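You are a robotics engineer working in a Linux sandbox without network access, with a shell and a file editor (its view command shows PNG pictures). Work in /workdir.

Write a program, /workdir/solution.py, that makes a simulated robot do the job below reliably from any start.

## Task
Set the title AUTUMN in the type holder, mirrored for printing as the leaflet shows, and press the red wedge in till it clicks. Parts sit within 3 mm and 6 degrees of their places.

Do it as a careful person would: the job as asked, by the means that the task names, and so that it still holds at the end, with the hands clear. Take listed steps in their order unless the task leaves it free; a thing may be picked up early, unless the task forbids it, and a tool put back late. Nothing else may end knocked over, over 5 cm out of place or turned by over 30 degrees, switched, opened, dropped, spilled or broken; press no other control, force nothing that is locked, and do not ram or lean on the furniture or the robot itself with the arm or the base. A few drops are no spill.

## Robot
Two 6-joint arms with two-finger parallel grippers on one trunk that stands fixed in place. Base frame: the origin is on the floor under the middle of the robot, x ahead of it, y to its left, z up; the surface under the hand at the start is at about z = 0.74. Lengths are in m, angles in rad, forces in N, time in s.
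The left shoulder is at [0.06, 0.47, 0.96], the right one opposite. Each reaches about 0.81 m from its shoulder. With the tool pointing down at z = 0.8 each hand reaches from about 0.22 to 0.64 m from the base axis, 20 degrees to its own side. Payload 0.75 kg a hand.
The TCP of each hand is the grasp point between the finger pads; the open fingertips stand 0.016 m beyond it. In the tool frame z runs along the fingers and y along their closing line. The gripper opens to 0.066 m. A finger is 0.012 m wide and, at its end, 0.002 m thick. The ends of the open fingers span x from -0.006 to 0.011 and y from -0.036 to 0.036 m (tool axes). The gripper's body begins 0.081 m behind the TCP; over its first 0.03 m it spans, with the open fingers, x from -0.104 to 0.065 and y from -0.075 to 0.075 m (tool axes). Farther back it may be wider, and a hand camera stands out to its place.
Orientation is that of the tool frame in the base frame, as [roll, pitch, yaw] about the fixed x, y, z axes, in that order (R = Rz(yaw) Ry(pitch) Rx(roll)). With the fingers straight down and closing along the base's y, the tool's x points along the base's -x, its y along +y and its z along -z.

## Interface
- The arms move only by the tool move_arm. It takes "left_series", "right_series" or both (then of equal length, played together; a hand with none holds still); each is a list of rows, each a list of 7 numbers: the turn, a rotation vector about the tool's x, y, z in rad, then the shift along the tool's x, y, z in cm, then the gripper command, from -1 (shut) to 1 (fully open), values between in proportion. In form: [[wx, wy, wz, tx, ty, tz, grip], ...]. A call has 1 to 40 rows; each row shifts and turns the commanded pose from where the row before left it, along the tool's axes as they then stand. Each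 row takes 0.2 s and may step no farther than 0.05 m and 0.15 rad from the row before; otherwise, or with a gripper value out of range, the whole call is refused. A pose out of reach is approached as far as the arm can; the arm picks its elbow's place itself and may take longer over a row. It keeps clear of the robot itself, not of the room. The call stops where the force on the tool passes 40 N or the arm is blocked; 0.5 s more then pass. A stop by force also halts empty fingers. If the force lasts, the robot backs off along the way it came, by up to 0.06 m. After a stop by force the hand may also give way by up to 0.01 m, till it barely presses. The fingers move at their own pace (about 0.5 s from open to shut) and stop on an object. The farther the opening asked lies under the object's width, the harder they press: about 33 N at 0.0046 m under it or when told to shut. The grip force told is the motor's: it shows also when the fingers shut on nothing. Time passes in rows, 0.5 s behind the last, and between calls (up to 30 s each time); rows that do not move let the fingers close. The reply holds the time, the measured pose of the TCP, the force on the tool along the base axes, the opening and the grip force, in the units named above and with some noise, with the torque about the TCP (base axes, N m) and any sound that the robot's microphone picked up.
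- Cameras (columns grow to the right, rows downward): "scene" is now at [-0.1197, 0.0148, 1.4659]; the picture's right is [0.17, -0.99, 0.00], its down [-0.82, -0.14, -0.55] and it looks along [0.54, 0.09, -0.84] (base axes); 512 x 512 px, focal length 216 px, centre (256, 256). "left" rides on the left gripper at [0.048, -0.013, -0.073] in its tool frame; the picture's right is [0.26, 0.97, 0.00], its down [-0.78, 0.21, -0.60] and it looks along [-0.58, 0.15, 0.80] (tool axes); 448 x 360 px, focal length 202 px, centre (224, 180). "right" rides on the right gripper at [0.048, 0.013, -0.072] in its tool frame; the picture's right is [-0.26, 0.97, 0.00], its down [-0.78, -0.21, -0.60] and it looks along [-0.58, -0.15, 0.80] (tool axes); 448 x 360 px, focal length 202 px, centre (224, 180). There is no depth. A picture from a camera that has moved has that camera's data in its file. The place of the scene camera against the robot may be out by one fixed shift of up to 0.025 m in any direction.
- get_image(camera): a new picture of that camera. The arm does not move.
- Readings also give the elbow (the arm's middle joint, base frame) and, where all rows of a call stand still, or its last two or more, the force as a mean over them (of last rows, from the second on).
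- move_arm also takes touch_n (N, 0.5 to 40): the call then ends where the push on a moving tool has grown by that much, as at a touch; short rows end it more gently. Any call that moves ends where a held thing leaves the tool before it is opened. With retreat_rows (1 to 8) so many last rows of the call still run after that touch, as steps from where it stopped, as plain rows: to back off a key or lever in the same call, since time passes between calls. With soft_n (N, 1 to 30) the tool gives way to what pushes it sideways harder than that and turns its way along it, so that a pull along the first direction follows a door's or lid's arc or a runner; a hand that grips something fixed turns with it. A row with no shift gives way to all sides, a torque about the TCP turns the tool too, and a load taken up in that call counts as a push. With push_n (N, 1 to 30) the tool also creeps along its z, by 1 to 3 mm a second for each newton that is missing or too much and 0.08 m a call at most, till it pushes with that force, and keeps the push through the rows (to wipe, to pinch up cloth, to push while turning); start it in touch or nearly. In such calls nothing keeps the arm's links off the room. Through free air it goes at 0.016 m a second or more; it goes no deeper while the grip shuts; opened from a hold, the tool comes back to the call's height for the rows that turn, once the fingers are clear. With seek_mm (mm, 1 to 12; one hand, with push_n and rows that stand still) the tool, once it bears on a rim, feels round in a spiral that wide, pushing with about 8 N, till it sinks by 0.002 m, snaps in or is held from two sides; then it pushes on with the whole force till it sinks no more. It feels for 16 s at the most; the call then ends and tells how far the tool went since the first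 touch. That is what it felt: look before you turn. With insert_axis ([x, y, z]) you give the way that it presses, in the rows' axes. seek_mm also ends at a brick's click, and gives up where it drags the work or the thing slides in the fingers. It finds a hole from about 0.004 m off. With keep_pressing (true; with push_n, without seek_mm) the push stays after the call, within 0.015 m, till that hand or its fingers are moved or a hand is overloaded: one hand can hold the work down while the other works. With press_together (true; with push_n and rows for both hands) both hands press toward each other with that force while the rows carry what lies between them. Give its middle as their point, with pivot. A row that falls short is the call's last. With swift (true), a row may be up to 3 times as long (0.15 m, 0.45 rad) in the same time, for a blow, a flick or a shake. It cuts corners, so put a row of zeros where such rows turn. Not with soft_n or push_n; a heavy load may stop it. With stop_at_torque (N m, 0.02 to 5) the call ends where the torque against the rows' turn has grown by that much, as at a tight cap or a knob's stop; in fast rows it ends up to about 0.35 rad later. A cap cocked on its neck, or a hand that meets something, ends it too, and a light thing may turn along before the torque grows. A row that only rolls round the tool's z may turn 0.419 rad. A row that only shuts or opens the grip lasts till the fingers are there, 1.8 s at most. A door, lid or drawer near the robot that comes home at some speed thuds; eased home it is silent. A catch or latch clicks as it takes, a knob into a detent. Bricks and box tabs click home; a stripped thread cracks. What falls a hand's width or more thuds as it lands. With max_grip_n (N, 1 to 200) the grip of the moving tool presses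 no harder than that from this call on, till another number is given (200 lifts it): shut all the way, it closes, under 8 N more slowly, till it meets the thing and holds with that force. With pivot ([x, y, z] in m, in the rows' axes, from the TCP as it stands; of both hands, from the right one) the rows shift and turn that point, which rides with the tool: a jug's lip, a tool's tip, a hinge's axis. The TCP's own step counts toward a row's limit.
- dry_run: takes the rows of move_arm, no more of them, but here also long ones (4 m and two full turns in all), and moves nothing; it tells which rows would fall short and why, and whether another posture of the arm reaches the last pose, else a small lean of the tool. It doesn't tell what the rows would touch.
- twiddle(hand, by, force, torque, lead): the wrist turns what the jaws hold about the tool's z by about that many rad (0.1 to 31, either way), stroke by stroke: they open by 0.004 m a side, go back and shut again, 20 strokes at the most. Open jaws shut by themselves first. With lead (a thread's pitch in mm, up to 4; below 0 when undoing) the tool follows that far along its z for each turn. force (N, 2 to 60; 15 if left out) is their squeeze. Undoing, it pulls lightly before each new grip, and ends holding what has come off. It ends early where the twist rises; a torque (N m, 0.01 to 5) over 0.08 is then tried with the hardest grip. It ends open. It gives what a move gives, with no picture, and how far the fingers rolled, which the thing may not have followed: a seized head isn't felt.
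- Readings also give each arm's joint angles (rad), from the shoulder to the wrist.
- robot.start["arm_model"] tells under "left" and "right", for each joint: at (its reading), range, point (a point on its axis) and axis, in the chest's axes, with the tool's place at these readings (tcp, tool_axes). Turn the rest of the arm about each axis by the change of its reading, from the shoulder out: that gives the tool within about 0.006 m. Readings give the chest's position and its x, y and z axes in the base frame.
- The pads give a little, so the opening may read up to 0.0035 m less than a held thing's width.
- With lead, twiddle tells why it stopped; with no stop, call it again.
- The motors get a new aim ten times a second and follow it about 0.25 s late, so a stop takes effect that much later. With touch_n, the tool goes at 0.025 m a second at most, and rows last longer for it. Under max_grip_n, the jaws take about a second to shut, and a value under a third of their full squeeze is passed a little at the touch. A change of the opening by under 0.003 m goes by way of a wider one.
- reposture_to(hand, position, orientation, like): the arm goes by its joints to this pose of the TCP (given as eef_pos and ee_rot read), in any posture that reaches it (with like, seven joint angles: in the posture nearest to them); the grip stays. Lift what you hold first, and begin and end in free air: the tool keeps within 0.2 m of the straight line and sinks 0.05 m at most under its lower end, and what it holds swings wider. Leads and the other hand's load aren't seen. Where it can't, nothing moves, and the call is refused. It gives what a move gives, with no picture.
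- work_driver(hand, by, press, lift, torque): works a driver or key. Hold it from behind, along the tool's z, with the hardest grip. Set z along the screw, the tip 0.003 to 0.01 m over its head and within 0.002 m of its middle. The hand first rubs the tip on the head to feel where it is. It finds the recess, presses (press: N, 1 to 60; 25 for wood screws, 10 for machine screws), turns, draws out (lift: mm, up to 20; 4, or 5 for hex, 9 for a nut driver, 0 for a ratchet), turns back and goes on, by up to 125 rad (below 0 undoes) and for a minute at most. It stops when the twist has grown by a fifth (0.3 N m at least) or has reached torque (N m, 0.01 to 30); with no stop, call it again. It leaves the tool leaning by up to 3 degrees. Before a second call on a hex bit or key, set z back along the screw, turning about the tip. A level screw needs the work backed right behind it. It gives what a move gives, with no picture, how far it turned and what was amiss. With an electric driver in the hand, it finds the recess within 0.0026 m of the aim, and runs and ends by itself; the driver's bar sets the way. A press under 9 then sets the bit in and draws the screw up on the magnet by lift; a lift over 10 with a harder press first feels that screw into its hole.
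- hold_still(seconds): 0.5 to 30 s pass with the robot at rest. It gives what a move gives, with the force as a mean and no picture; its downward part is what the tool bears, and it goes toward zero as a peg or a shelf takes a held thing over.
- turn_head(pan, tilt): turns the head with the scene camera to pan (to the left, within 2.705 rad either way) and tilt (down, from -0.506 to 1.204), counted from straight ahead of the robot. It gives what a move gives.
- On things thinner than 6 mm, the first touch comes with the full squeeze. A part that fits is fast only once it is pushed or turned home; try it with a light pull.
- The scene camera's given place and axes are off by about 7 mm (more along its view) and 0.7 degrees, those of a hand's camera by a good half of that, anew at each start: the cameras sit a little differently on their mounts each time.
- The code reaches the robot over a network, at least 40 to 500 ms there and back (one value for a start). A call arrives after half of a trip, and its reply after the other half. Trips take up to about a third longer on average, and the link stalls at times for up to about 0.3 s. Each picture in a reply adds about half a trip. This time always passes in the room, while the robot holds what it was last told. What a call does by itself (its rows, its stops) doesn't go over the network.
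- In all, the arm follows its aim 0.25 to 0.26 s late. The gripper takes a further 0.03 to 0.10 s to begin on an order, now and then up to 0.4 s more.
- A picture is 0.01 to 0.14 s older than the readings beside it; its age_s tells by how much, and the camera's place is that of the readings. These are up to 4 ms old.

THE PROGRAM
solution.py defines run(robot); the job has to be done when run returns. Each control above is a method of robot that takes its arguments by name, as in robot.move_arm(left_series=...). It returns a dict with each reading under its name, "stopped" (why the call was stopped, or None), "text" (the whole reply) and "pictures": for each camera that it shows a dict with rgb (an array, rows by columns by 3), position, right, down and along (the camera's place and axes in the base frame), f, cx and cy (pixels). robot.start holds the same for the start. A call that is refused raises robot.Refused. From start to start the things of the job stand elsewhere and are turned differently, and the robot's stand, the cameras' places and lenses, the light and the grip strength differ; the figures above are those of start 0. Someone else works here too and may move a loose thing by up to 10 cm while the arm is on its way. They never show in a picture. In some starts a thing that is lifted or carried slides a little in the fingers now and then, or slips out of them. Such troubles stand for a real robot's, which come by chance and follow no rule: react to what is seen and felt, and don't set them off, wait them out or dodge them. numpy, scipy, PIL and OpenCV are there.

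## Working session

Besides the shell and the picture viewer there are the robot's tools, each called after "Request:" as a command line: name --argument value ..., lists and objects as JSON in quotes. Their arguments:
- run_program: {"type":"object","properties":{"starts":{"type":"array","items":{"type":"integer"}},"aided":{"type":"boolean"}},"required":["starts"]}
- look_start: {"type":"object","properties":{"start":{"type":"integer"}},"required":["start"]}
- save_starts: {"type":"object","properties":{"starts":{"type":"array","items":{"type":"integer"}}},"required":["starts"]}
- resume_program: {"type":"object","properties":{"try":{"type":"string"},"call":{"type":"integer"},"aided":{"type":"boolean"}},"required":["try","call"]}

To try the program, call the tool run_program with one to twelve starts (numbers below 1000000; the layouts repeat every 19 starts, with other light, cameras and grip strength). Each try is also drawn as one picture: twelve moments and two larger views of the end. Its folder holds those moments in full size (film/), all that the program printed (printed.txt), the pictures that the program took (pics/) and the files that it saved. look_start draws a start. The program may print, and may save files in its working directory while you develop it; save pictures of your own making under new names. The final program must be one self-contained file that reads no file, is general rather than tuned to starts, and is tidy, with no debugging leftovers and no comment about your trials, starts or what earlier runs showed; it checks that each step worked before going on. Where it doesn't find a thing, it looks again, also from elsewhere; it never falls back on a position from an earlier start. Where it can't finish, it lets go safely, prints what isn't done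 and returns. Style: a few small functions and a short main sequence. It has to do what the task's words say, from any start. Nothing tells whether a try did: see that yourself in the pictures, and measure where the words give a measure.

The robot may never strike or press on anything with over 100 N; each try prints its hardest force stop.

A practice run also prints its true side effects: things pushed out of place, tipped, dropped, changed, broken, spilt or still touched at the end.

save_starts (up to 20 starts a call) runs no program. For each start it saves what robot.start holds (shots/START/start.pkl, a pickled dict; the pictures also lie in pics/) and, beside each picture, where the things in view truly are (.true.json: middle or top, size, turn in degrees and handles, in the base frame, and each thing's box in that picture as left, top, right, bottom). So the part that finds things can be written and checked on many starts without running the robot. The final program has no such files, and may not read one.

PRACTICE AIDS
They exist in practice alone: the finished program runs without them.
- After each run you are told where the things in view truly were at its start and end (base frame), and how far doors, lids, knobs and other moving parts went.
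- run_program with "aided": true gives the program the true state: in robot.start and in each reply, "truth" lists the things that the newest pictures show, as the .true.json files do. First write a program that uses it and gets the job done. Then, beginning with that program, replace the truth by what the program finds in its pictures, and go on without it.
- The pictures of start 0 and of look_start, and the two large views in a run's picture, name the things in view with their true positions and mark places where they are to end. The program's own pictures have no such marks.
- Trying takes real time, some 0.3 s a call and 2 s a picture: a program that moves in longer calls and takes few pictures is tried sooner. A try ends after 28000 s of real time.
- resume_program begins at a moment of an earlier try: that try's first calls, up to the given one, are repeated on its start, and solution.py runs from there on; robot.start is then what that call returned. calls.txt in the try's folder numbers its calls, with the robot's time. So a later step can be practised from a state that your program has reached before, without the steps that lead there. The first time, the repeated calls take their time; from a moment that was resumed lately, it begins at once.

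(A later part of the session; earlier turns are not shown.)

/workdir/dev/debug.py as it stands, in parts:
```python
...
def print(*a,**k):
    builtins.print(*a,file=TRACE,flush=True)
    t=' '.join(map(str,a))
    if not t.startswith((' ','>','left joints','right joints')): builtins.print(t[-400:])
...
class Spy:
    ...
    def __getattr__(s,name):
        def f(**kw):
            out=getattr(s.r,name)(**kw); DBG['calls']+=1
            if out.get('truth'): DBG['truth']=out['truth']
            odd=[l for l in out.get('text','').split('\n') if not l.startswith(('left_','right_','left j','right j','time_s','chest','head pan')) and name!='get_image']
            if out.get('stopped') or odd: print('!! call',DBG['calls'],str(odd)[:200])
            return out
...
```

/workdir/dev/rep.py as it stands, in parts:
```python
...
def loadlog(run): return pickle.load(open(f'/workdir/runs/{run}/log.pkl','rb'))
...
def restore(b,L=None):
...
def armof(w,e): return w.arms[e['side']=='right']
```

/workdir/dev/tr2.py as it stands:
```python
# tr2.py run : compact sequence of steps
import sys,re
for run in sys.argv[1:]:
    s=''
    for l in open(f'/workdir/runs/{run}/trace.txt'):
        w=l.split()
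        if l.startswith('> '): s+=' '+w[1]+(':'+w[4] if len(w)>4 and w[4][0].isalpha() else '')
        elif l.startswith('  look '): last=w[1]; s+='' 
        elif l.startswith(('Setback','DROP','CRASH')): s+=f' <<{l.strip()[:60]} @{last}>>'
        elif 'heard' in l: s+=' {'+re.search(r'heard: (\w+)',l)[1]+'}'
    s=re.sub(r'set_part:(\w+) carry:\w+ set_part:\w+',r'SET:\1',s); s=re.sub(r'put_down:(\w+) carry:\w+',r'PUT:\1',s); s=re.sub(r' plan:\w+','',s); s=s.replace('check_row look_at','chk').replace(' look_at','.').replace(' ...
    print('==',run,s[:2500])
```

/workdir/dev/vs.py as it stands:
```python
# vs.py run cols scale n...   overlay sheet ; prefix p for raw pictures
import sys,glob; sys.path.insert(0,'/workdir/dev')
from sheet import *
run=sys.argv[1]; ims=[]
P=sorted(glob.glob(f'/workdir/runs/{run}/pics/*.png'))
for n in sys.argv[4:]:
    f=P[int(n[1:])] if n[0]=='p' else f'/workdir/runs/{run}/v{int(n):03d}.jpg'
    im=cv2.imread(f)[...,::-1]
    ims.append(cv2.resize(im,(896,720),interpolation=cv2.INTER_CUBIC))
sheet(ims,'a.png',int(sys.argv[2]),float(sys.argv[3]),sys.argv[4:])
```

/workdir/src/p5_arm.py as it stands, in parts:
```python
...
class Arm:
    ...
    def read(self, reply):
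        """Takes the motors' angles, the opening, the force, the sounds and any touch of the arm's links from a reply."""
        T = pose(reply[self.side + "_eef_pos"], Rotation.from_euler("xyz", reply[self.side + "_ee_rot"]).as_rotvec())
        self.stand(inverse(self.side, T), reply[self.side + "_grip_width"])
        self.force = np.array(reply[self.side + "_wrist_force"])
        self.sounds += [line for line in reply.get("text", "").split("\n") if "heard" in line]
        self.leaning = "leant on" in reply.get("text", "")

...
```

```bash
cd /workdir; sed -i "s/'time_s','chest','head pan')/'time_s','chest','head pan','stops so far')/" dev/debug.py; python dev/tr2.py 027_start655802; grep -v "stops so far: 1'\]$" runs/027_start655802/trace.txt | grep -vE "follow ask" | sed -n '/> pick call [0-9]*  wedge/,$p' | cut -c1-230 | head -110
```

```text
== 027_start655802  survey search:A. find_stray:A. pick:A PUT:A pick:A SET:A chk pick:U SET:U chk pick:T SET:T chk pick:U PUT:U pick:U SET:U chk pick:M PUT:M pick:M SET:M chk. pick:N PUT:N pick:N SET:N chk. pick:wedge PUT:wedge pick:wedge SET:wedge <<the wedge doesn't go between the rails. @84>> RS <<no hand reaches the place of the wedge. @90>> recover PUT:wedge survey chk. search:wedge. find_stray:wedge..... pick:wedge SET:wedge <<the wedge doesn't go between the rails. @123>> RS <<no hand reaches the place of the wedge. @129>> recover PUT:wedge survey chk.. press_down:N poke chk.. press_down:N poke chk.. press_down:N poke <<the left arm was stopped: stopped in row 3 (left ha @148>> RS chk.. press_down:N chk pick:N <<the N isn't where it was. @159>> RS chk search:N. find_stray:N..... pick:N PUT:N search:N. find_stray:N..... pick:N PUT:N search:N. pick:N SET:N chk. search:wedge. find_stray:wedge. find_stray:wedge. <<the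 wedge isn't to be seen. @193>> RS chk. search:wedge. find_stray:wedge. find_stray:wedge. find_stray:wedge..... pick:wedge SET:wedge <<the wedge doesn't go between the rails. @227>> RS PUT:wedge withdraw
> pick call 288  wedge right lean 0 open 46
  look 64 call 292 r 0.4s U+0.88/13 A+0.98/40 wedge+0.94/33 holder+0.92/57 jump [0.5 0.0 -0.4 -0.1 0.1 0.0]
    settle 1  from [-5.1 4.1 4.1 0.4 1.6 0.1] to [0.2 0.8 0.9 0.1 0.4 0.2] F [-5.  -2.3  2.3]
    settle 1  from [0.2 0.8 20.9 0.1 0.4 0.2] to [-0.4 -0.4 0.5 -0.1 0.7 0.4] F [-5.7 -3.1  3.4]
  look 65 call 295 r 0.2s U-0.68/8 A+0.86/40 wedge+1.00/35 holder+0.88/53 jump [-0.2 -0.2 0.2 -0.0 0.1 0.0]
    settle 0  from [-0.2 -0.6 0.3 -0.0 0.8 0.3] to [-0.2 -0.6 0.3 -0.0 0.8 0.3] F [-5.7 -3.1  3.4]
> put_down call 296  wedge 
> carry call 296  wedge [ 0.335 -0.13   0.776]
  look 66 call 298 r 0.2s W+0.81/30 wedge+1.00/35 jump [-0.7 -0.5 0.5 0.1 -0.1 0.0]
    settle 1  from [2.5 -0.6 30.2 -1.1 -0.4 0.2] to [0.8 -1.8 0.3 -0.4 -0.0 -0.2] F [1.7 2.  2.5]
    settle 2  from [0.8 -1.8 7.3 -0.4 -0.0 -0.2] to [0.1 -0.4 0.1 0.5 0.0 0.4] F [1.4 1.6 9.8]
> plan call 303  wedge 
> pick call 303  wedge left lean 40 open 46
  look 67 call 307 l 0.4s wedge+0.95/28 jump [-0.6 0.0 0.1 -0.0 -0.0 0.0]
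    settle 1  from [-4.0 -3.5 0.1 -0.3 1.4 -1.2] to [0.3 0.8 1.6 0.0 0.1 -0.2] F [-2.9  4.6  2.8]
    settle 1  from [0.3 0.8 21.6 0.0 0.1 -0.2] to [0.0 1.0 1.5 0.3 -0.3 0.0] F [-3.5  6.6  6.6]
  look 68 call 310 l 0.4s W-1.00/9 wedge+1.00/35 jump [-0.6 0.3 0.8 -0.1 -0.1 -0.1]
    settle 0  from [0.5 0.3 0.4 0.2 -0.3 -0.4] to [0.5 0.3 0.4 0.2 -0.3 -0.4] F [-3.5  6.6  6.6]
> set_part call 311  wedge 
> carry call 311  wedge [0.551 0.024 0.793]
  look 69 call 313 l 0.4s W+0.97/84 N+1.00/48 V+1.00/62 M+1.00/84 U+1.00/54 T+1.00/31 wedge+1.00/24 holder+0.88/115 jump [-2.7 -1.1 -0.8 0.1 -0.5 0.1] | held in holder [-77.9 1.0 51.3 -1.0 0.9 -0.0] in hand [0.5 -0.5 -0.7 -0.7 -1.
> set_part call 313  wedge 
    settle 1  from [-2.3 1.0 9.3 -1.0 0.9 -0.0] to [0.5 0.5 0.3 -0.3 0.0 0.2] F [-0.6  1.5  1.6]
  look 70 call 315 l 0.2s W+0.91/57 N+1.00/43 V+0.98/62 M+1.00/84 U+1.00/58 T+1.00/20 wedge+0.90/28 holder+0.90/110 jump [-0.2 -0.2 0.1 -0.1 -0.1 0.1] | held in holder [-74.6 0.7 42.0 -0.6 -0.9 -0.2] in hand [0.8 -0.5 -0.3 -0.8 0.
    settle 1  from [1.0 0.7 14.7 -0.6 -0.9 -0.2] to [-0.6 -0.1 0.2 -0.5 -0.9 -0.3] F [-3.4  2.5  5. ]
  look 71 call 317 l 0.3s W+0.92/21 N+0.90/63 V+0.95/62 M+0.96/78 U+1.00/39 wedge+0.87/28 holder+0.82/90 jump [-0.3 -0.3 -0.0 0.0 -0.0 -0.1] | held in holder [-76.6 0.1 27.5 -0.6 -0.7 -0.2] in hand [0.7 -0.6 -0.5 -0.8 -0.2 -0.7]
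    settle 2  from [-1.0 0.1 2.2 -0.6 -0.7 -0.2] to [-0.2 -0.2 -0.9 -0.6 -0.3 0.3] F [-4.1  4.3  7.6]
    settle 2 FAIL from [-0.2 -0.2 5.1 -0.6 -0.3 0.3] to [0.6 0.7 5.2 0.1 -0.8 -0.4] F [-10.5   9.9  14.3]
  look 72 call 322 l 0.4s W-1.00/18 N+0.94/65 V+0.95/62 M+0.93/79 U+1.00/33 wedge+0.96/29 holder+0.93/85 jump [-0.1 0.1 -0.2 -0.0 0.0 -0.0] | held in holder [-75.4 0.0 24.6 0.0 -0.5 -0.1] in hand [0.6 -0.6 -0.6 -0.8 -0.5 -0.7]
    settle 6 FAIL from [0.2 0.4 -2.7 0.0 -0.5 -0.1] to [0.1 -0.6 -2.9 -1.2 0.5 -0.7] F [-13.4  10.2   6.3]
  look 73 call 329 l 0.4s W-0.90/19 N+1.00/65 V+0.95/62 M+0.96/78 U+1.00/32 wedge+0.88/29 holder+0.94/77 jump [-0.2 -0.5 -0.1 -0.0 -0.0 -0.0] | held in holder [-75.7 -0.5 24.3 -1.1 0.7 -0.7] in hand [0.6 -0.6 -0.6 -0.8 -0.7 -0.7]
    settle 6 FAIL from [-0.1 -0.1 -1.0 -1.1 0.7 -0.7] to [0.0 -0.9 -0.6 -1.0 -0.3 -0.5] F [14.5 -7.1 -3.3]
    settle 3 FAIL from [0.0 -0.9 5.4 -1.0 -0.3 -0.5] to [1.2 0.5 5.7 0.3 -1.4 0.3] F [ 3.2  1.1 10.3]
  look 74 call 339 l 0.5s W-1.00/18 N+1.00/65 V+0.92/62 M+0.98/79 U+1.00/37 wedge+0.96/29 holder+0.86/79 jump [-0.5 -0.0 -0.3 -0.1 -0.1 0.1] | held in holder [-75.2 -0.0 24.9 0.2 -1.3 0.2] in hand [0.6 -0.7 -0.6 -0.8 -0.7 -0.7]
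    settle 6 FAIL from [0.4 0.8 -2.4 0.2 -1.3 0.2] to [0.2 1.4 -0.8 -0.3 0.0 -0.0] F [ 3.5 -0.2  0. ]
  look 75 call 346 l 0.5s W-1.00/18 N+0.94/65 V+0.97/62 M+0.93/79 U+1.00/39 wedge+0.88/29 holder+0.96/79 jump [-0.2 -0.4 0.1 -0.0 0.0 0.0] | held in holder [-75.4 1.0 26.2 -0.3 -0.3 -0.0] in hand [0.5 -0.7 -0.5 -0.8 -0.4 -0.7]
    settle 3  from [0.2 1.8 0.9 -0.3 -0.3 -0.0] to [-0.0 -0.0 0.7 -0.6 -0.3 -0.4] F [ 6.  -1.9  0. ]
    settle 3 FAIL from [-0.0 -0.0 6.7 -0.6 -0.3 -0.4] to [0.8 1.6 4.9 -0.8 -1.3 0.0] F [-13.3  10.9  14.6]
  look 76 call 353 l 0.3s W-0.90/19 N+0.98/66 V+0.95/62 M+0.96/84 U+1.00/38 wedge+0.88/29 holder+0.93/87 jump [-0.0 -0.0 -0.2 -0.1 -0.0 0.0] | held in holder [-75.0 0.6 24.4 -0.8 -1.0 0.0] in hand [0.6 -0.7 -0.6 -0.8 -0.7 -0.7]
    settle 6 FAIL from [0.6 0.6 -2.9 -0.8 -1.0 0.0] to [-0.2 -1.3 -2.8 -2.1 0.4 -0.7] F [-12.9   9.1   5.2]
  look 77 call 360 l 0.3s W+0.92/21 N+1.00/66 V+0.95/62 M+0.96/80 U+1.00/31 wedge+0.96/29 holder+0.88/93 jump [-0.1 -0.4 -0.2 0.2 -0.1 -0.1] | held in holder [-75.8 -0.6 24.7 -1.9 0.6 -0.7] in hand [0.6 -0.7 -0.6 -0.8 -0.8 -0.7]
    settle 6 FAIL from [-0.2 -0.6 -0.6 -1.9 0.6 -0.7] to [0.8 0.5 -0.4 -1.9 -0.1 -0.3] F [-1.6  3.1  2.3]
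    settle 3 FAIL from [0.8 0.5 5.6 -1.9 -0.1 -0.3] to [1.2 1.3 5.0 -0.6 -1.3 -0.6] F [ 0.3  3.8 13.9]
  look 78 call 370 l 0.3s W-1.00/20 N+1.00/66 V+0.91/62 M+0.98/84 U+1.00/38 wedge+0.89/30 holder+0.93/101 jump [-0.3 0.2 -0.2 -0.1 -0.0 0.0] | held in holder [-74.9 0.9 24.2 -0.6 -1.1 -0.6] in hand [0.6 -0.7 -0.6 -0.8 -0.9 -0.6]
    settle 6 FAIL from [0.7 0.4 -3.1 -0.6 -1.1 -0.6] to [0.1 -0.7 -2.6 -1.3 0.7 -0.6] F [-2.   2.2  3.4]
  look 79 call 377 l 0.4s W-1.00/19 N+0.95/66 V+0.94/62 M+0.96/77 U+1.00/34 wedge+0.89/30 holder+0.82/94 jump [-0.3 -0.5 0.0 0.0 -0.1 0.0] | held in holder [-75.6 0.5 24.5 -1.2 0.9 -0.6] in hand [0.6 -0.7 -0.7 -0.7 -1.0 -0.6]
    settle 6 FAIL from [-0.0 0.0 -0.8 -1.2 0.9 -0.6] to [0.8 0.4 -1.0 -1.5 0.2 -0.5] F [-3.4  5.4  3.1]
    settle 3 FAIL from [0.8 0.4 5.0 -1.5 0.2 -0.5] to [1.3 0.9 4.9 -0.4 -1.0 -0.5] F [ 1.7  3.4 12.7]
  look 80 call 387 l 0.3s W-0.91/20 N+1.00/66 V+0.92/62 M+0.94/84 U+1.00/36 wedge+0.89/30 holder+0.93/100 jump [-0.3 0.2 -0.2 -0.2 -0.1 0.0] | held in holder [-74.8 0.9 24.1 -0.4 -1.1 -0.6] in hand [0.6 -0.7 -0.6 -0.7 -0.9 -0.6]
    settle 6 FAIL from [0.8 2.1 -3.2 -0.4 -1.1 -0.6] to [0.3 -0.3 -2.3 -2.5 0.7 0.0] F [-14.1   9.4   4.1]
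  look 81 call 394 l 0.3s W+1.00/22 N+0.94/66 V+0.99/62 M+0.94/78 U+1.00/35 wedge+0.88/29 holder+0.94/83 jump [-0.3 -0.6 0.1 0.2 -0.1 -0.1] | held in holder [-75.2 -1.0 24.7 -2.4 0.5 0.2] in hand [0.6 -0.7 -0.6 -0.7 -0.6 -0.6]
    settle 6 FAIL from [0.4 0.2 -0.6 -2.4 0.5 0.2] to [0.5 -0.6 -0.7 -2.0 -0.1 -0.8] F [-11.1   7.3   4. ]
    settle 2 FAIL from [0.5 -0.6 5.3 -2.0 -0.1 -0.8] to [0.9 0.1 4.7 -1.6 -1.4 0.2] F [ 5.2  2.9 13.1]
  look 82 call 403 l 0.3s W+0.93/23 N+0.95/66 V+0.91/62 M+0.94/81 U+1.00/37 wedge+0.86/29 holder+0.94/93 jump [-0.1 0.1 -0.4 -0.1 -0.1 0.0] | held in holder [-75.0 -1.3 24.2 -1.6 -1.2 0.1] in hand [0.6 -0.7 -0.7 -0.7 -0.7 -0.5]
    settle 6  from [0.6 -2.3 -3.1 -1.6 -1.2 0.1] to [0.3 0.3 -0.8 -1.4 1.4 -0.0] F [-5.4  4.2  1.3]
  look 83 call 410 l 0.3s W-1.00/19 N+0.89/66 V+0.97/62 M+0.95/75 U+1.00/35 wedge+0.96/29 holder+0.94/77 jump [-0.4 -0.2 0.2 -0.1 0.1 0.1] | held in holder [-75.4 1.6 26.0 -1.5 1.0 -0.2] in hand [0.6 -0.7 -0.6 -0.7 -0.4 -0.5]
    settle 6 FAIL from [0.2 0.6 0.7 -1.5 1.0 -0.2] to [0.8 0.7 -0.6 -1.5 1.2 -0.5] F [11.4 -4.   4.3]
    settle 3 FAIL from [0.8 0.7 5.4 -1.5 1.2 -0.5] to [1.6 2.5 4.8 -0.2 -0.1 0.0] F [10.4 -4.4  7.9]
  look 84 call 420 l 0.6s W-1.00/15 N+1.00/69 V+0.97/62 M+0.96/81 U+1.00/37 wedge+0.88/29 holder+0.94/77 jump [-0.3 -0.1 -0.3 -0.1 -0.0 0.0] | held in holder [-74.6 3.6 24.2 -0.2 -0.1 -0.0] in hand [0.6 -0.7 -0.6 -0.7 -0.4 -0.5]
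  SETBACK in set_part : the wedge doesn't go between the rails
Setback: the wedge doesn't go between the rails.
> recover call 420 
> survey call 421 
  look 85 call 423 l 0.3s wedge+1.00/28 W+0.97/87 jump [0.0 -0.0 -0.6 -0.1 -0.1 -0.1]
  look 86 call 425 l 0.7s wedge+0.95/27 W+0.91/93 V+0.97/39 holder+0.92/56 jump [-0.1 0.2 -0.7 -0.3 0.2 -0.2]
  look 87 call 427 l 0.6s N+0.84/73 M+0.90/64 U+0.80/54 U+0.91/42 T+0.86/46 A+0.73/54 wedge+0.95/28 V+1.00/55 holder+0.89/165 jump [0.6 -2.4 -1.1 -0.1 0.1 0.3]
  look 88 call 430 r 0.6s N+0.83/33 M+0.78/62 U+0.75/52 U+0.69/50 T+0.76/42 A+0.86/48 W+1.00/81 holder+0.83/91 jump [-0.2 -0.2 -0.5 -0.1 0.1 -0.1]
  look 89 call 432 r 0.9s N+0.88/62 M+0.86/61 U+0.91/47 U+0.86/41 T+0.81/42 A+0.76/63 W+1.00/81 V+1.00/24 holder+0.86/120 jump [0.5 -0.5 0.1 0.1 -0.3 -0.0]
  look 90 call 434 r 0.4s N+0.92/50 M+0.83/72 U+0.95/42 U+0.88/45 T+0.81/46 A+0.86/55 V+1.00/62 holder+0.95/149 jump [-0.2 1.0 0.3 0.1 -0.1 -0.1]
Setback: no hand reaches the place of the wedge.
> recover call 434 
> put_down call 435  wedge
> carry call 435  wedge [0.35  0.125 0.776]
  look 91 call 438 l 0.4s wedge+1.00/24 jump [0.0 0.0 -0.0 -0.0 0.0 -0.0]
    settle 1  from [-4.6 0.1 22.2 1.9 -2.2 -0.8] to [-0.6 0.8 -0.2 0.1 0.4 0.3] F [-9.2  6.3  3.9]
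    settle 3 FAIL from [-0.6 0.8 6.8 0.1 0.4 0.3] to [1.1 -0.9 2.7 -0.2 -0.2 0.7] F [-1.6  2.4 14.9]
> survey call 444 
  look 92 call 446 l 0.2s V+0.98/62 W+1.00/44 jump [0.0 0.1 -0.8 -0.3 -0.1 -0.4]
  look 93 call 448 l 0.5s A-0.60/4 V+1.00/62 W+0.96/39 holder+1.00/26 jump [-0.5 -1.5 -1.6 -0.2 0.4 -0.2]
  look 94 call 450 l 0.3s N+0.84/73 M+0.90/74 U+1.00/35 holder+0.79/106 jump [-2.4 -5.3 0.2 -0.4 0.1 -0.2]
  look 95 call 453 r 0.4s V+1.00/41 W+1.00/81 jump [0.3 -0.2 -0.3 -0.0 0.1 -0.0]
  look 96 call 455 r 0.3s A+0.95/31 V+0.98/62 W+0.89/84 holder+0.93/61 jump [-0.6 -0.5 0.2 -0.0 -0.3 -0.4]
  look 97 call 457 r 0.3s N+0.96/62 M+0.94/74 U+1.00/44 U+0.96/43 T+0.93/50 A+0.77/65 holder+0.95/158 jump [0.4 0.9 -0.3 0.0 -0.1 0.1]
> check_row call 457 
> look_at call 457   
  look 98 call 459 r 0.9s M+0.84/31 U+1.00/54 U+1.00/59 T+1.00/52 A+0.75/58 V+1.00/62 W+0.95/49 holder+0.93/104 jump [-4.0 2.3 -0.7 -0.8 -0.0 0.1]
> look_at call 459   
  look 99 call 463 l 0.6s N+0.94/76 M+0.98/84 U+0.96/55 U+0.86/55 T+0.83/51 A+0.83/43 V+0.93/62 W+0.94/51 holder+0.90/168 jump [7.0 7.2 4.5 0.7 -1.0 -0.4]
  row True A[70.8 -0.1 14.7 -1.3 0.5 -0.3] U[47.0 0.5 14.5 -0.3 -0.9 0.1] T[24.8 0.3 14.7 -0.3 0.3 0.3] U[2.6 0.7 15.0 0.3 -0.8 0.2] M[-24.2 0.9 14.7 0.4 -0.1 0.1] N[-53.6 -0.7 16.6 -2.2 -1.0 1.2]
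> search call 463  wedge
> look_at call 463   
  look 100 call 466 l 0.3s  jump [0.0 0.0 0.0 0.0 0.0 0.0]
> find_stray call 466   wedge 
  strays look 100 wedge 4
> look_at call 466  
  look 101 call 468 l 0.1s  jump [-0.0 -0.0 0.0 0.0 0.0 0.0]
  strays look 101 wedge 4
> look_at call 468  
  look 102 call 470 l 0.1s  jump [0.0 0.0 0.0 0.0 0.0 0.0]
  strays look 102 wedge 4
> look_at call 470  
  look 103 call 473 l 0.1s V+0.86/45 jump [3.0 -0.1 0.9 0.3 0.2 -0.8]
  strays look 103 wedge 4
> look_at call 473  
  look 104 call 475 l 0.7s V-0.45/16 W+0.76/64 holder-0.89/10 jump [0.6 -0.4 0.2 0.1 0.2 -0.0]
  strays look 104 wedge 4
  way up 11.1 at [0.36  0.112 0.74 ] up [-0. -0.  1.] z [0. 0. 1.]
> look_at call 475  
  look 105 call 477 l 0.2s V+0.97/46 wedge+0.70/33 jump [-0.0 0.1 -0.5 -0.1 0.1 -0.2]
> plan call 477  wedge 
```

```bash
cd /workdir; sed -n '/look 70 call/,/look 76 call/p' runs/027_start655802/trace.txt | cut -c1-170; python - <<'E'
exec(open('/workdir/dev/rep.py').read())
L=loadlog('027_start655802')
for n in (68,69,71,72,73,74):
    e=L['log'][n]; w=restore(e['before'],L); a=armof(w,e); print(n,a.q,[(t['name'][:9],t['centre'],t['yaw'],t.get('tilt')) for t in e['truth'] if any(k in t['name'] for k in('wedge','holder','letter-n'))])
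E
python dev/vs.py 027_start655802 2 0.9 71 72 75 76
```

```text
  look 70 call 315 l 0.2s W+0.91/57 N+1.00/43 V+0.98/62 M+1.00/84 U+1.00/58 T+1.00/20 wedge+0.90/28 holder+0.90/110 jump [-0.2 -0.2 0.1 -0.1 -0.1 0.1] | held in holder [-
      follow ask [  0.   24.2   0.    4.5 -15.  -15.6] miss [ -1.6  -2.6   7.1   7.9  -3.4 -12.1] play [ 3 12 -4  2 -1 -2]
    settle 1  from [1.0 0.7 14.7 -0.6 -0.9 -0.2] to [-0.6 -0.1 0.2 -0.5 -0.9 -0.3] F [-3.4  2.5  5. ]
  look 71 call 317 l 0.3s W+0.92/21 N+0.90/63 V+0.95/62 M+0.96/78 U+1.00/39 wedge+0.87/28 holder+0.82/90 jump [-0.3 -0.3 -0.0 0.0 -0.0 -0.1] | held in holder [-76.6 0.1 2
      follow ask [  7.    0.    0.  -19.7 -11.2  13.6] miss [-2.8  0.9  6.  13.1 -2.8  3.5] play [  6  11 -10  -1  -1   1]
      follow ask [  0.    0.   -0.8   3.7   0.  -18.2] miss [-0.   0.4 -0.2 -3.4  0.9 10.3] play [ 6 11 -9  5 -2 -1]
    settle 2  from [-1.0 0.1 2.2 -0.6 -0.7 -0.2] to [-0.2 -0.2 -0.9 -0.6 -0.3 0.3] F [-4.1  4.3  7.6]
      follow ask [  0.    9.2   0.    5.9  -8.4 -17.9] miss [ 0.  -8.2 -1.8 -5.   7.5  1. ] play [  6  20  -8  10 -10  -2]
      follow ask [ 0.   9.   0.   3.9 -6.2  0. ] miss [-1.5 -6.4 -1.6  5.4  6.5 -6.6] play [  8  27  -6   1 -16   5]
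    settle 2 FAIL from [-0.2 -0.2 5.1 -0.6 -0.3 0.3] to [0.6 0.7 5.2 0.1 -0.8 -0.4] F [-10.5   9.9  14.3]
  look 72 call 322 l 0.4s W-1.00/18 N+0.94/65 V+0.95/62 M+0.93/79 U+1.00/33 wedge+0.96/29 holder+0.93/85 jump [-0.1 0.1 -0.2 -0.0 0.0 -0.0] | held in holder [-75.4 0.0 24
      follow ask [  0.    0.  -12.  -11.4  16.   18.5] miss [  0.4   2.5   5.5   6.1 -10.   -4.8] play [ 7 24 -3 -8 12  1]
      follow ask [  0.    0.  -11.8 -10.9  14.6  10.7] miss [ 1.7  1.   4.5 -4.3 -4.7 -1.3] play [ 6 23 -3 -1  1  1]
      follow ask [ 0.   0.  -9.3 -4.6  7.   9.6] miss [ 0.2  2.4  2.5 -1.1  1.1 -3.7] play [ 6 21 -3  0  1  5]
      follow ask [ 0.   0.  -5.7  2.3  0.   4. ] miss [ -0.8   9.2 -13.8  -8.2  16.3   8.4] play [  6  12  -3  10 -15   1]
      follow ask [ 0.   0.  -6.   1.8  0.   4.1] miss [-0.3  1.5  3.7 -1.   1.3 -2.7] play [  7  10  -7  11 -16   4]
      follow ask [ 0.   0.  -5.8  2.4  0.   2.5] miss [-0.3  3.6 -1.7 -3.9  3.2 -3.4] play [  7   6  -3  15 -19   8]
    settle 6 FAIL from [0.2 0.4 -2.7 0.0 -0.5 -0.1] to [0.1 -0.6 -2.9 -1.2 0.5 -0.7] F [-13.4  10.2   6.3]
  look 73 call 329 l 0.4s W-0.90/19 N+1.00/65 V+0.95/62 M+0.96/78 U+1.00/32 wedge+0.88/29 holder+0.94/77 jump [-0.2 -0.5 -0.1 -0.0 -0.0 -0.0] | held in holder [-75.7 -0.5
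      follow ask [ 0.   0.   0.   5.  -1.3  2.6] miss [-0.1  1.6 -2.8 -4.6  1.9  1.6] play [  7   5  -1  19 -21   6]
      follow ask [0.  0.  0.  4.5 0.  0. ] miss [ 0.1 -0.6  1.3 -4.3 -1.2  0.3] play [  7   5  -2  24 -20   6]
      follow ask [ 0.   0.   0.   4.6  0.  -1.5] miss [-1.6  3.8 -4.1  3.7  0.9 -3.8] play [  8   2   2   1 -21   2]
      follow ask [ 0.  -5.4  7.   0.   0.   0. ] miss [-1.5  5.9 -5.1  8.2 -1.6 -3.9] play [ 10 -18   9  -7 -19   6]
      follow ask [ 0.  -7.2  9.6 -2.9  0.  -2.1] miss [ 0.7 -1.1  5.7  1.3 -7.  -0.9] play [  9 -12   3  -8 -12  -1]
      follow ask [ 0.   0.   0.   4.   0.  -5.6] miss [ -1.1  -6.   15.2   9.4  -6.6 -14.5] play [ 10  -6 -12   1  -6  -1]
    settle 6 FAIL from [-0.1 -0.1 -1.0 -1.1 0.7 -0.7] to [0.0 -0.9 -0.6 -1.0 -0.3 -0.5] F [14.5 -7.1 -3.3]
      follow ask [  0.    0.   22.2  15.5 -29.9 -25.3] miss [-1.2 -7.  -3.9 -1.4 15.3 12.7] play [12  1  3  2 -1 -1]
      follow ask [  0.    0.   21.8  15.3 -28.3 -31. ] miss [  1.4 -11.3   6.3   4.2  -1.9   5.8] play [10 12  3  1 -1 -1]
      follow ask [ 0.   7.9  0.  -5.1 -5.1 -8.6] miss [-0.1 -8.2  1.4  7.3  2.2  3.8] play [10 20  2 -9 -4 -5]
    settle 3 FAIL from [0.0 -0.9 5.4 -1.0 -0.3 -0.5] to [1.2 0.5 5.7 0.3 -1.4 0.3] F [ 3.2  1.1 10.3]
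  look 74 call 339 l 0.5s W-1.00/18 N+1.00/65 V+0.92/62 M+0.98/79 U+1.00/37 wedge+0.96/29 holder+0.86/79 jump [-0.5 -0.0 -0.3 -0.1 -0.1 0.1] | held in holder [-75.2 -0.0 
      follow ask [  0.    0.  -13.6 -17.7  19.5  19.8] miss [  2.3  -0.4   7.5  -0.6 -13.4 -10.1] play [ 8 21 -3 -1  1  1]
      follow ask [  0.    0.  -10.3 -10.   13.3  18.8] miss [-0.9  2.4  5.3  6.4 -6.  -6.4] play [ 9 18 -9 -8  1  2]
      follow ask [ 0.   0.  -9.4 -5.2 10.1  7.1] miss [  1.7   4.   -6.6 -14.9  18.4   2. ] play [ 7 14 -3 -1  1  2]
      follow ask [ 0.   0.  -6.2  0.  -9.6 13.9] miss [ 0.5  1.5  3.7 -0.2  0.2 -3.3] play [ 7 13 -7 -1 -1  2]
      follow ask [ 0.   0.  -5.8  0.   0.   4.1] miss [  0.6   3.7  -8.9 -11.    0.2  11.2] play [ 6  9 -3 10 -2  1]
      follow ask [ 0.   0.   0.   4.6  6.  -3.2] miss [-1.1  0.2  2.2  3.  -7.  -5.2] play [ 7  9 -6  2  8 -2]
    settle 6 FAIL from [0.4 0.8 -2.4 0.2 -1.3 0.2] to [0.2 1.4 -0.8 -0.3 0.0 -0.0] F [ 3.5 -0.2  0. ]
  look 75 call 346 l 0.5s W-1.00/18 N+0.94/65 V+0.97/62 M+0.93/79 U+1.00/39 wedge+0.88/29 holder+0.96/79 jump [-0.2 -0.4 0.1 -0.0 0.0 0.0] | held in holder [-75.4 1.0 26.
      follow ask [ 0.   0.   0.  -3.8  8.1  4.4] miss [ 0.3 -0.2  2.6  1.2 -6.3 -0.6] play [ 7  9 -8 -3 15  2]
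      follow ask [ 0.   0.   0.   2.2  2.6 -3.2] miss [-0.5  1.3 -0.7 -1.5  3.6  0.6] play [ 7  8 -8  3  2 -2]
      follow ask [ 0.   0.   0.   4.9 -3.3 -2.9] miss [-0.1 -1.6 -0.3 -1.9  2.4 -2.7] play [ 7 10 -7  5 -4  1]
    settle 3  from [0.2 1.8 0.9 -0.3 -0.3 -0.0] to [-0.0 -0.0 0.7 -0.6 -0.3 -0.4] F [ 6.  -1.9  0. ]
      follow ask [  0.   11.8   0.    5.9 -10.2  -6. ] miss [-0.4 -7.8 -0.9 -0.9  3.   2.6] play [ 8 20 -6  6 -1 -4]
      follow ask [ 0.   8.4  0.   2.  -2.  -3.2] miss [-1.6 -6.9  1.   7.6 -0.1 -0.9] play [ 9 27 -7  2 -1 -3]
      follow ask [ 0.   8.3  0.   1.5  0.  -6.3] miss [-2.2 -4.7 -3.6  7.   4.6  3.2] play [12 31 -4  1 -6 -6]
    settle 3 FAIL from [-0.0 -0.0 6.7 -0.6 -0.3 -0.4] to [0.8 1.6 4.9 -0.8 -1.3 0.0] F [-13.3  10.9  14.6]
  look 76 call 353 l 0.3s W-0.90/19 N+0.98/66 V+0.95/62 M+0.96/84 U+1.00/38 wedge+0.88/29 holder+0.93/87 jump [-0.0 -0.0 -0.2 -0.1 -0.0 0.0] | held in holder [-75.0 0.6 2
68 [1.022 0.965 1.231 0.865 0.439 1.874] [('type hold', [0.539, -0.045, 0.753], -94.0, 0), ('letter-n ', [0.542, 0.009, 0.766], -93.0, 0), ('locking w', [0.329, -0.124, 0.75], 90.0, 0)]
69 [0.528 1.074 0.819 0.784 1.013 1.656] [('type hold', [0.539, -0.045, 0.753], -94.0, 0), ('letter-n ', [0.542, 0.009, 0.766], -93.0, 0), ('locking w', [0.546, 0.032, 0.799], 86.0, 1)]
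71 [0.529 1.102 0.851 0.826 0.957 1.589] [('type hold', [0.539, -0.045, 0.753], -94.0, 0), ('letter-n ', [0.543, 0.009, 0.766], -94.0, 0), ('locking w', [0.544, 0.031, 0.775], 86.0, 1)]
72 [0.531 1.107 0.852 0.83  0.943 1.575] [('type hold', [0.539, -0.045, 0.753], -94.0, 0), ('letter-n ', [0.543, 0.008, 0.766], -95.0, 1), ('locking w', [0.544, 0.029, 0.773], 86.0, 1)]
73 [0.532 1.127 0.802 0.797 0.988 1.617] [('type hold', [0.539, -0.045, 0.753], -94.0, 0), ('letter-n ', [0.543, 0.008, 0.766], -95.0, 0), ('locking w', [0.544, 0.029, 0.772], 85.0, 0)]
74 [0.529 1.1   0.877 0.862 0.925 1.547] [('type hold', [0.539, -0.045, 0.753], -94.0, 0), ('letter-n ', [0.543, 0.007, 0.766], -94.0, 0), ('locking w', [0.544, 0.029, 0.773], 86.0, 2)]
```

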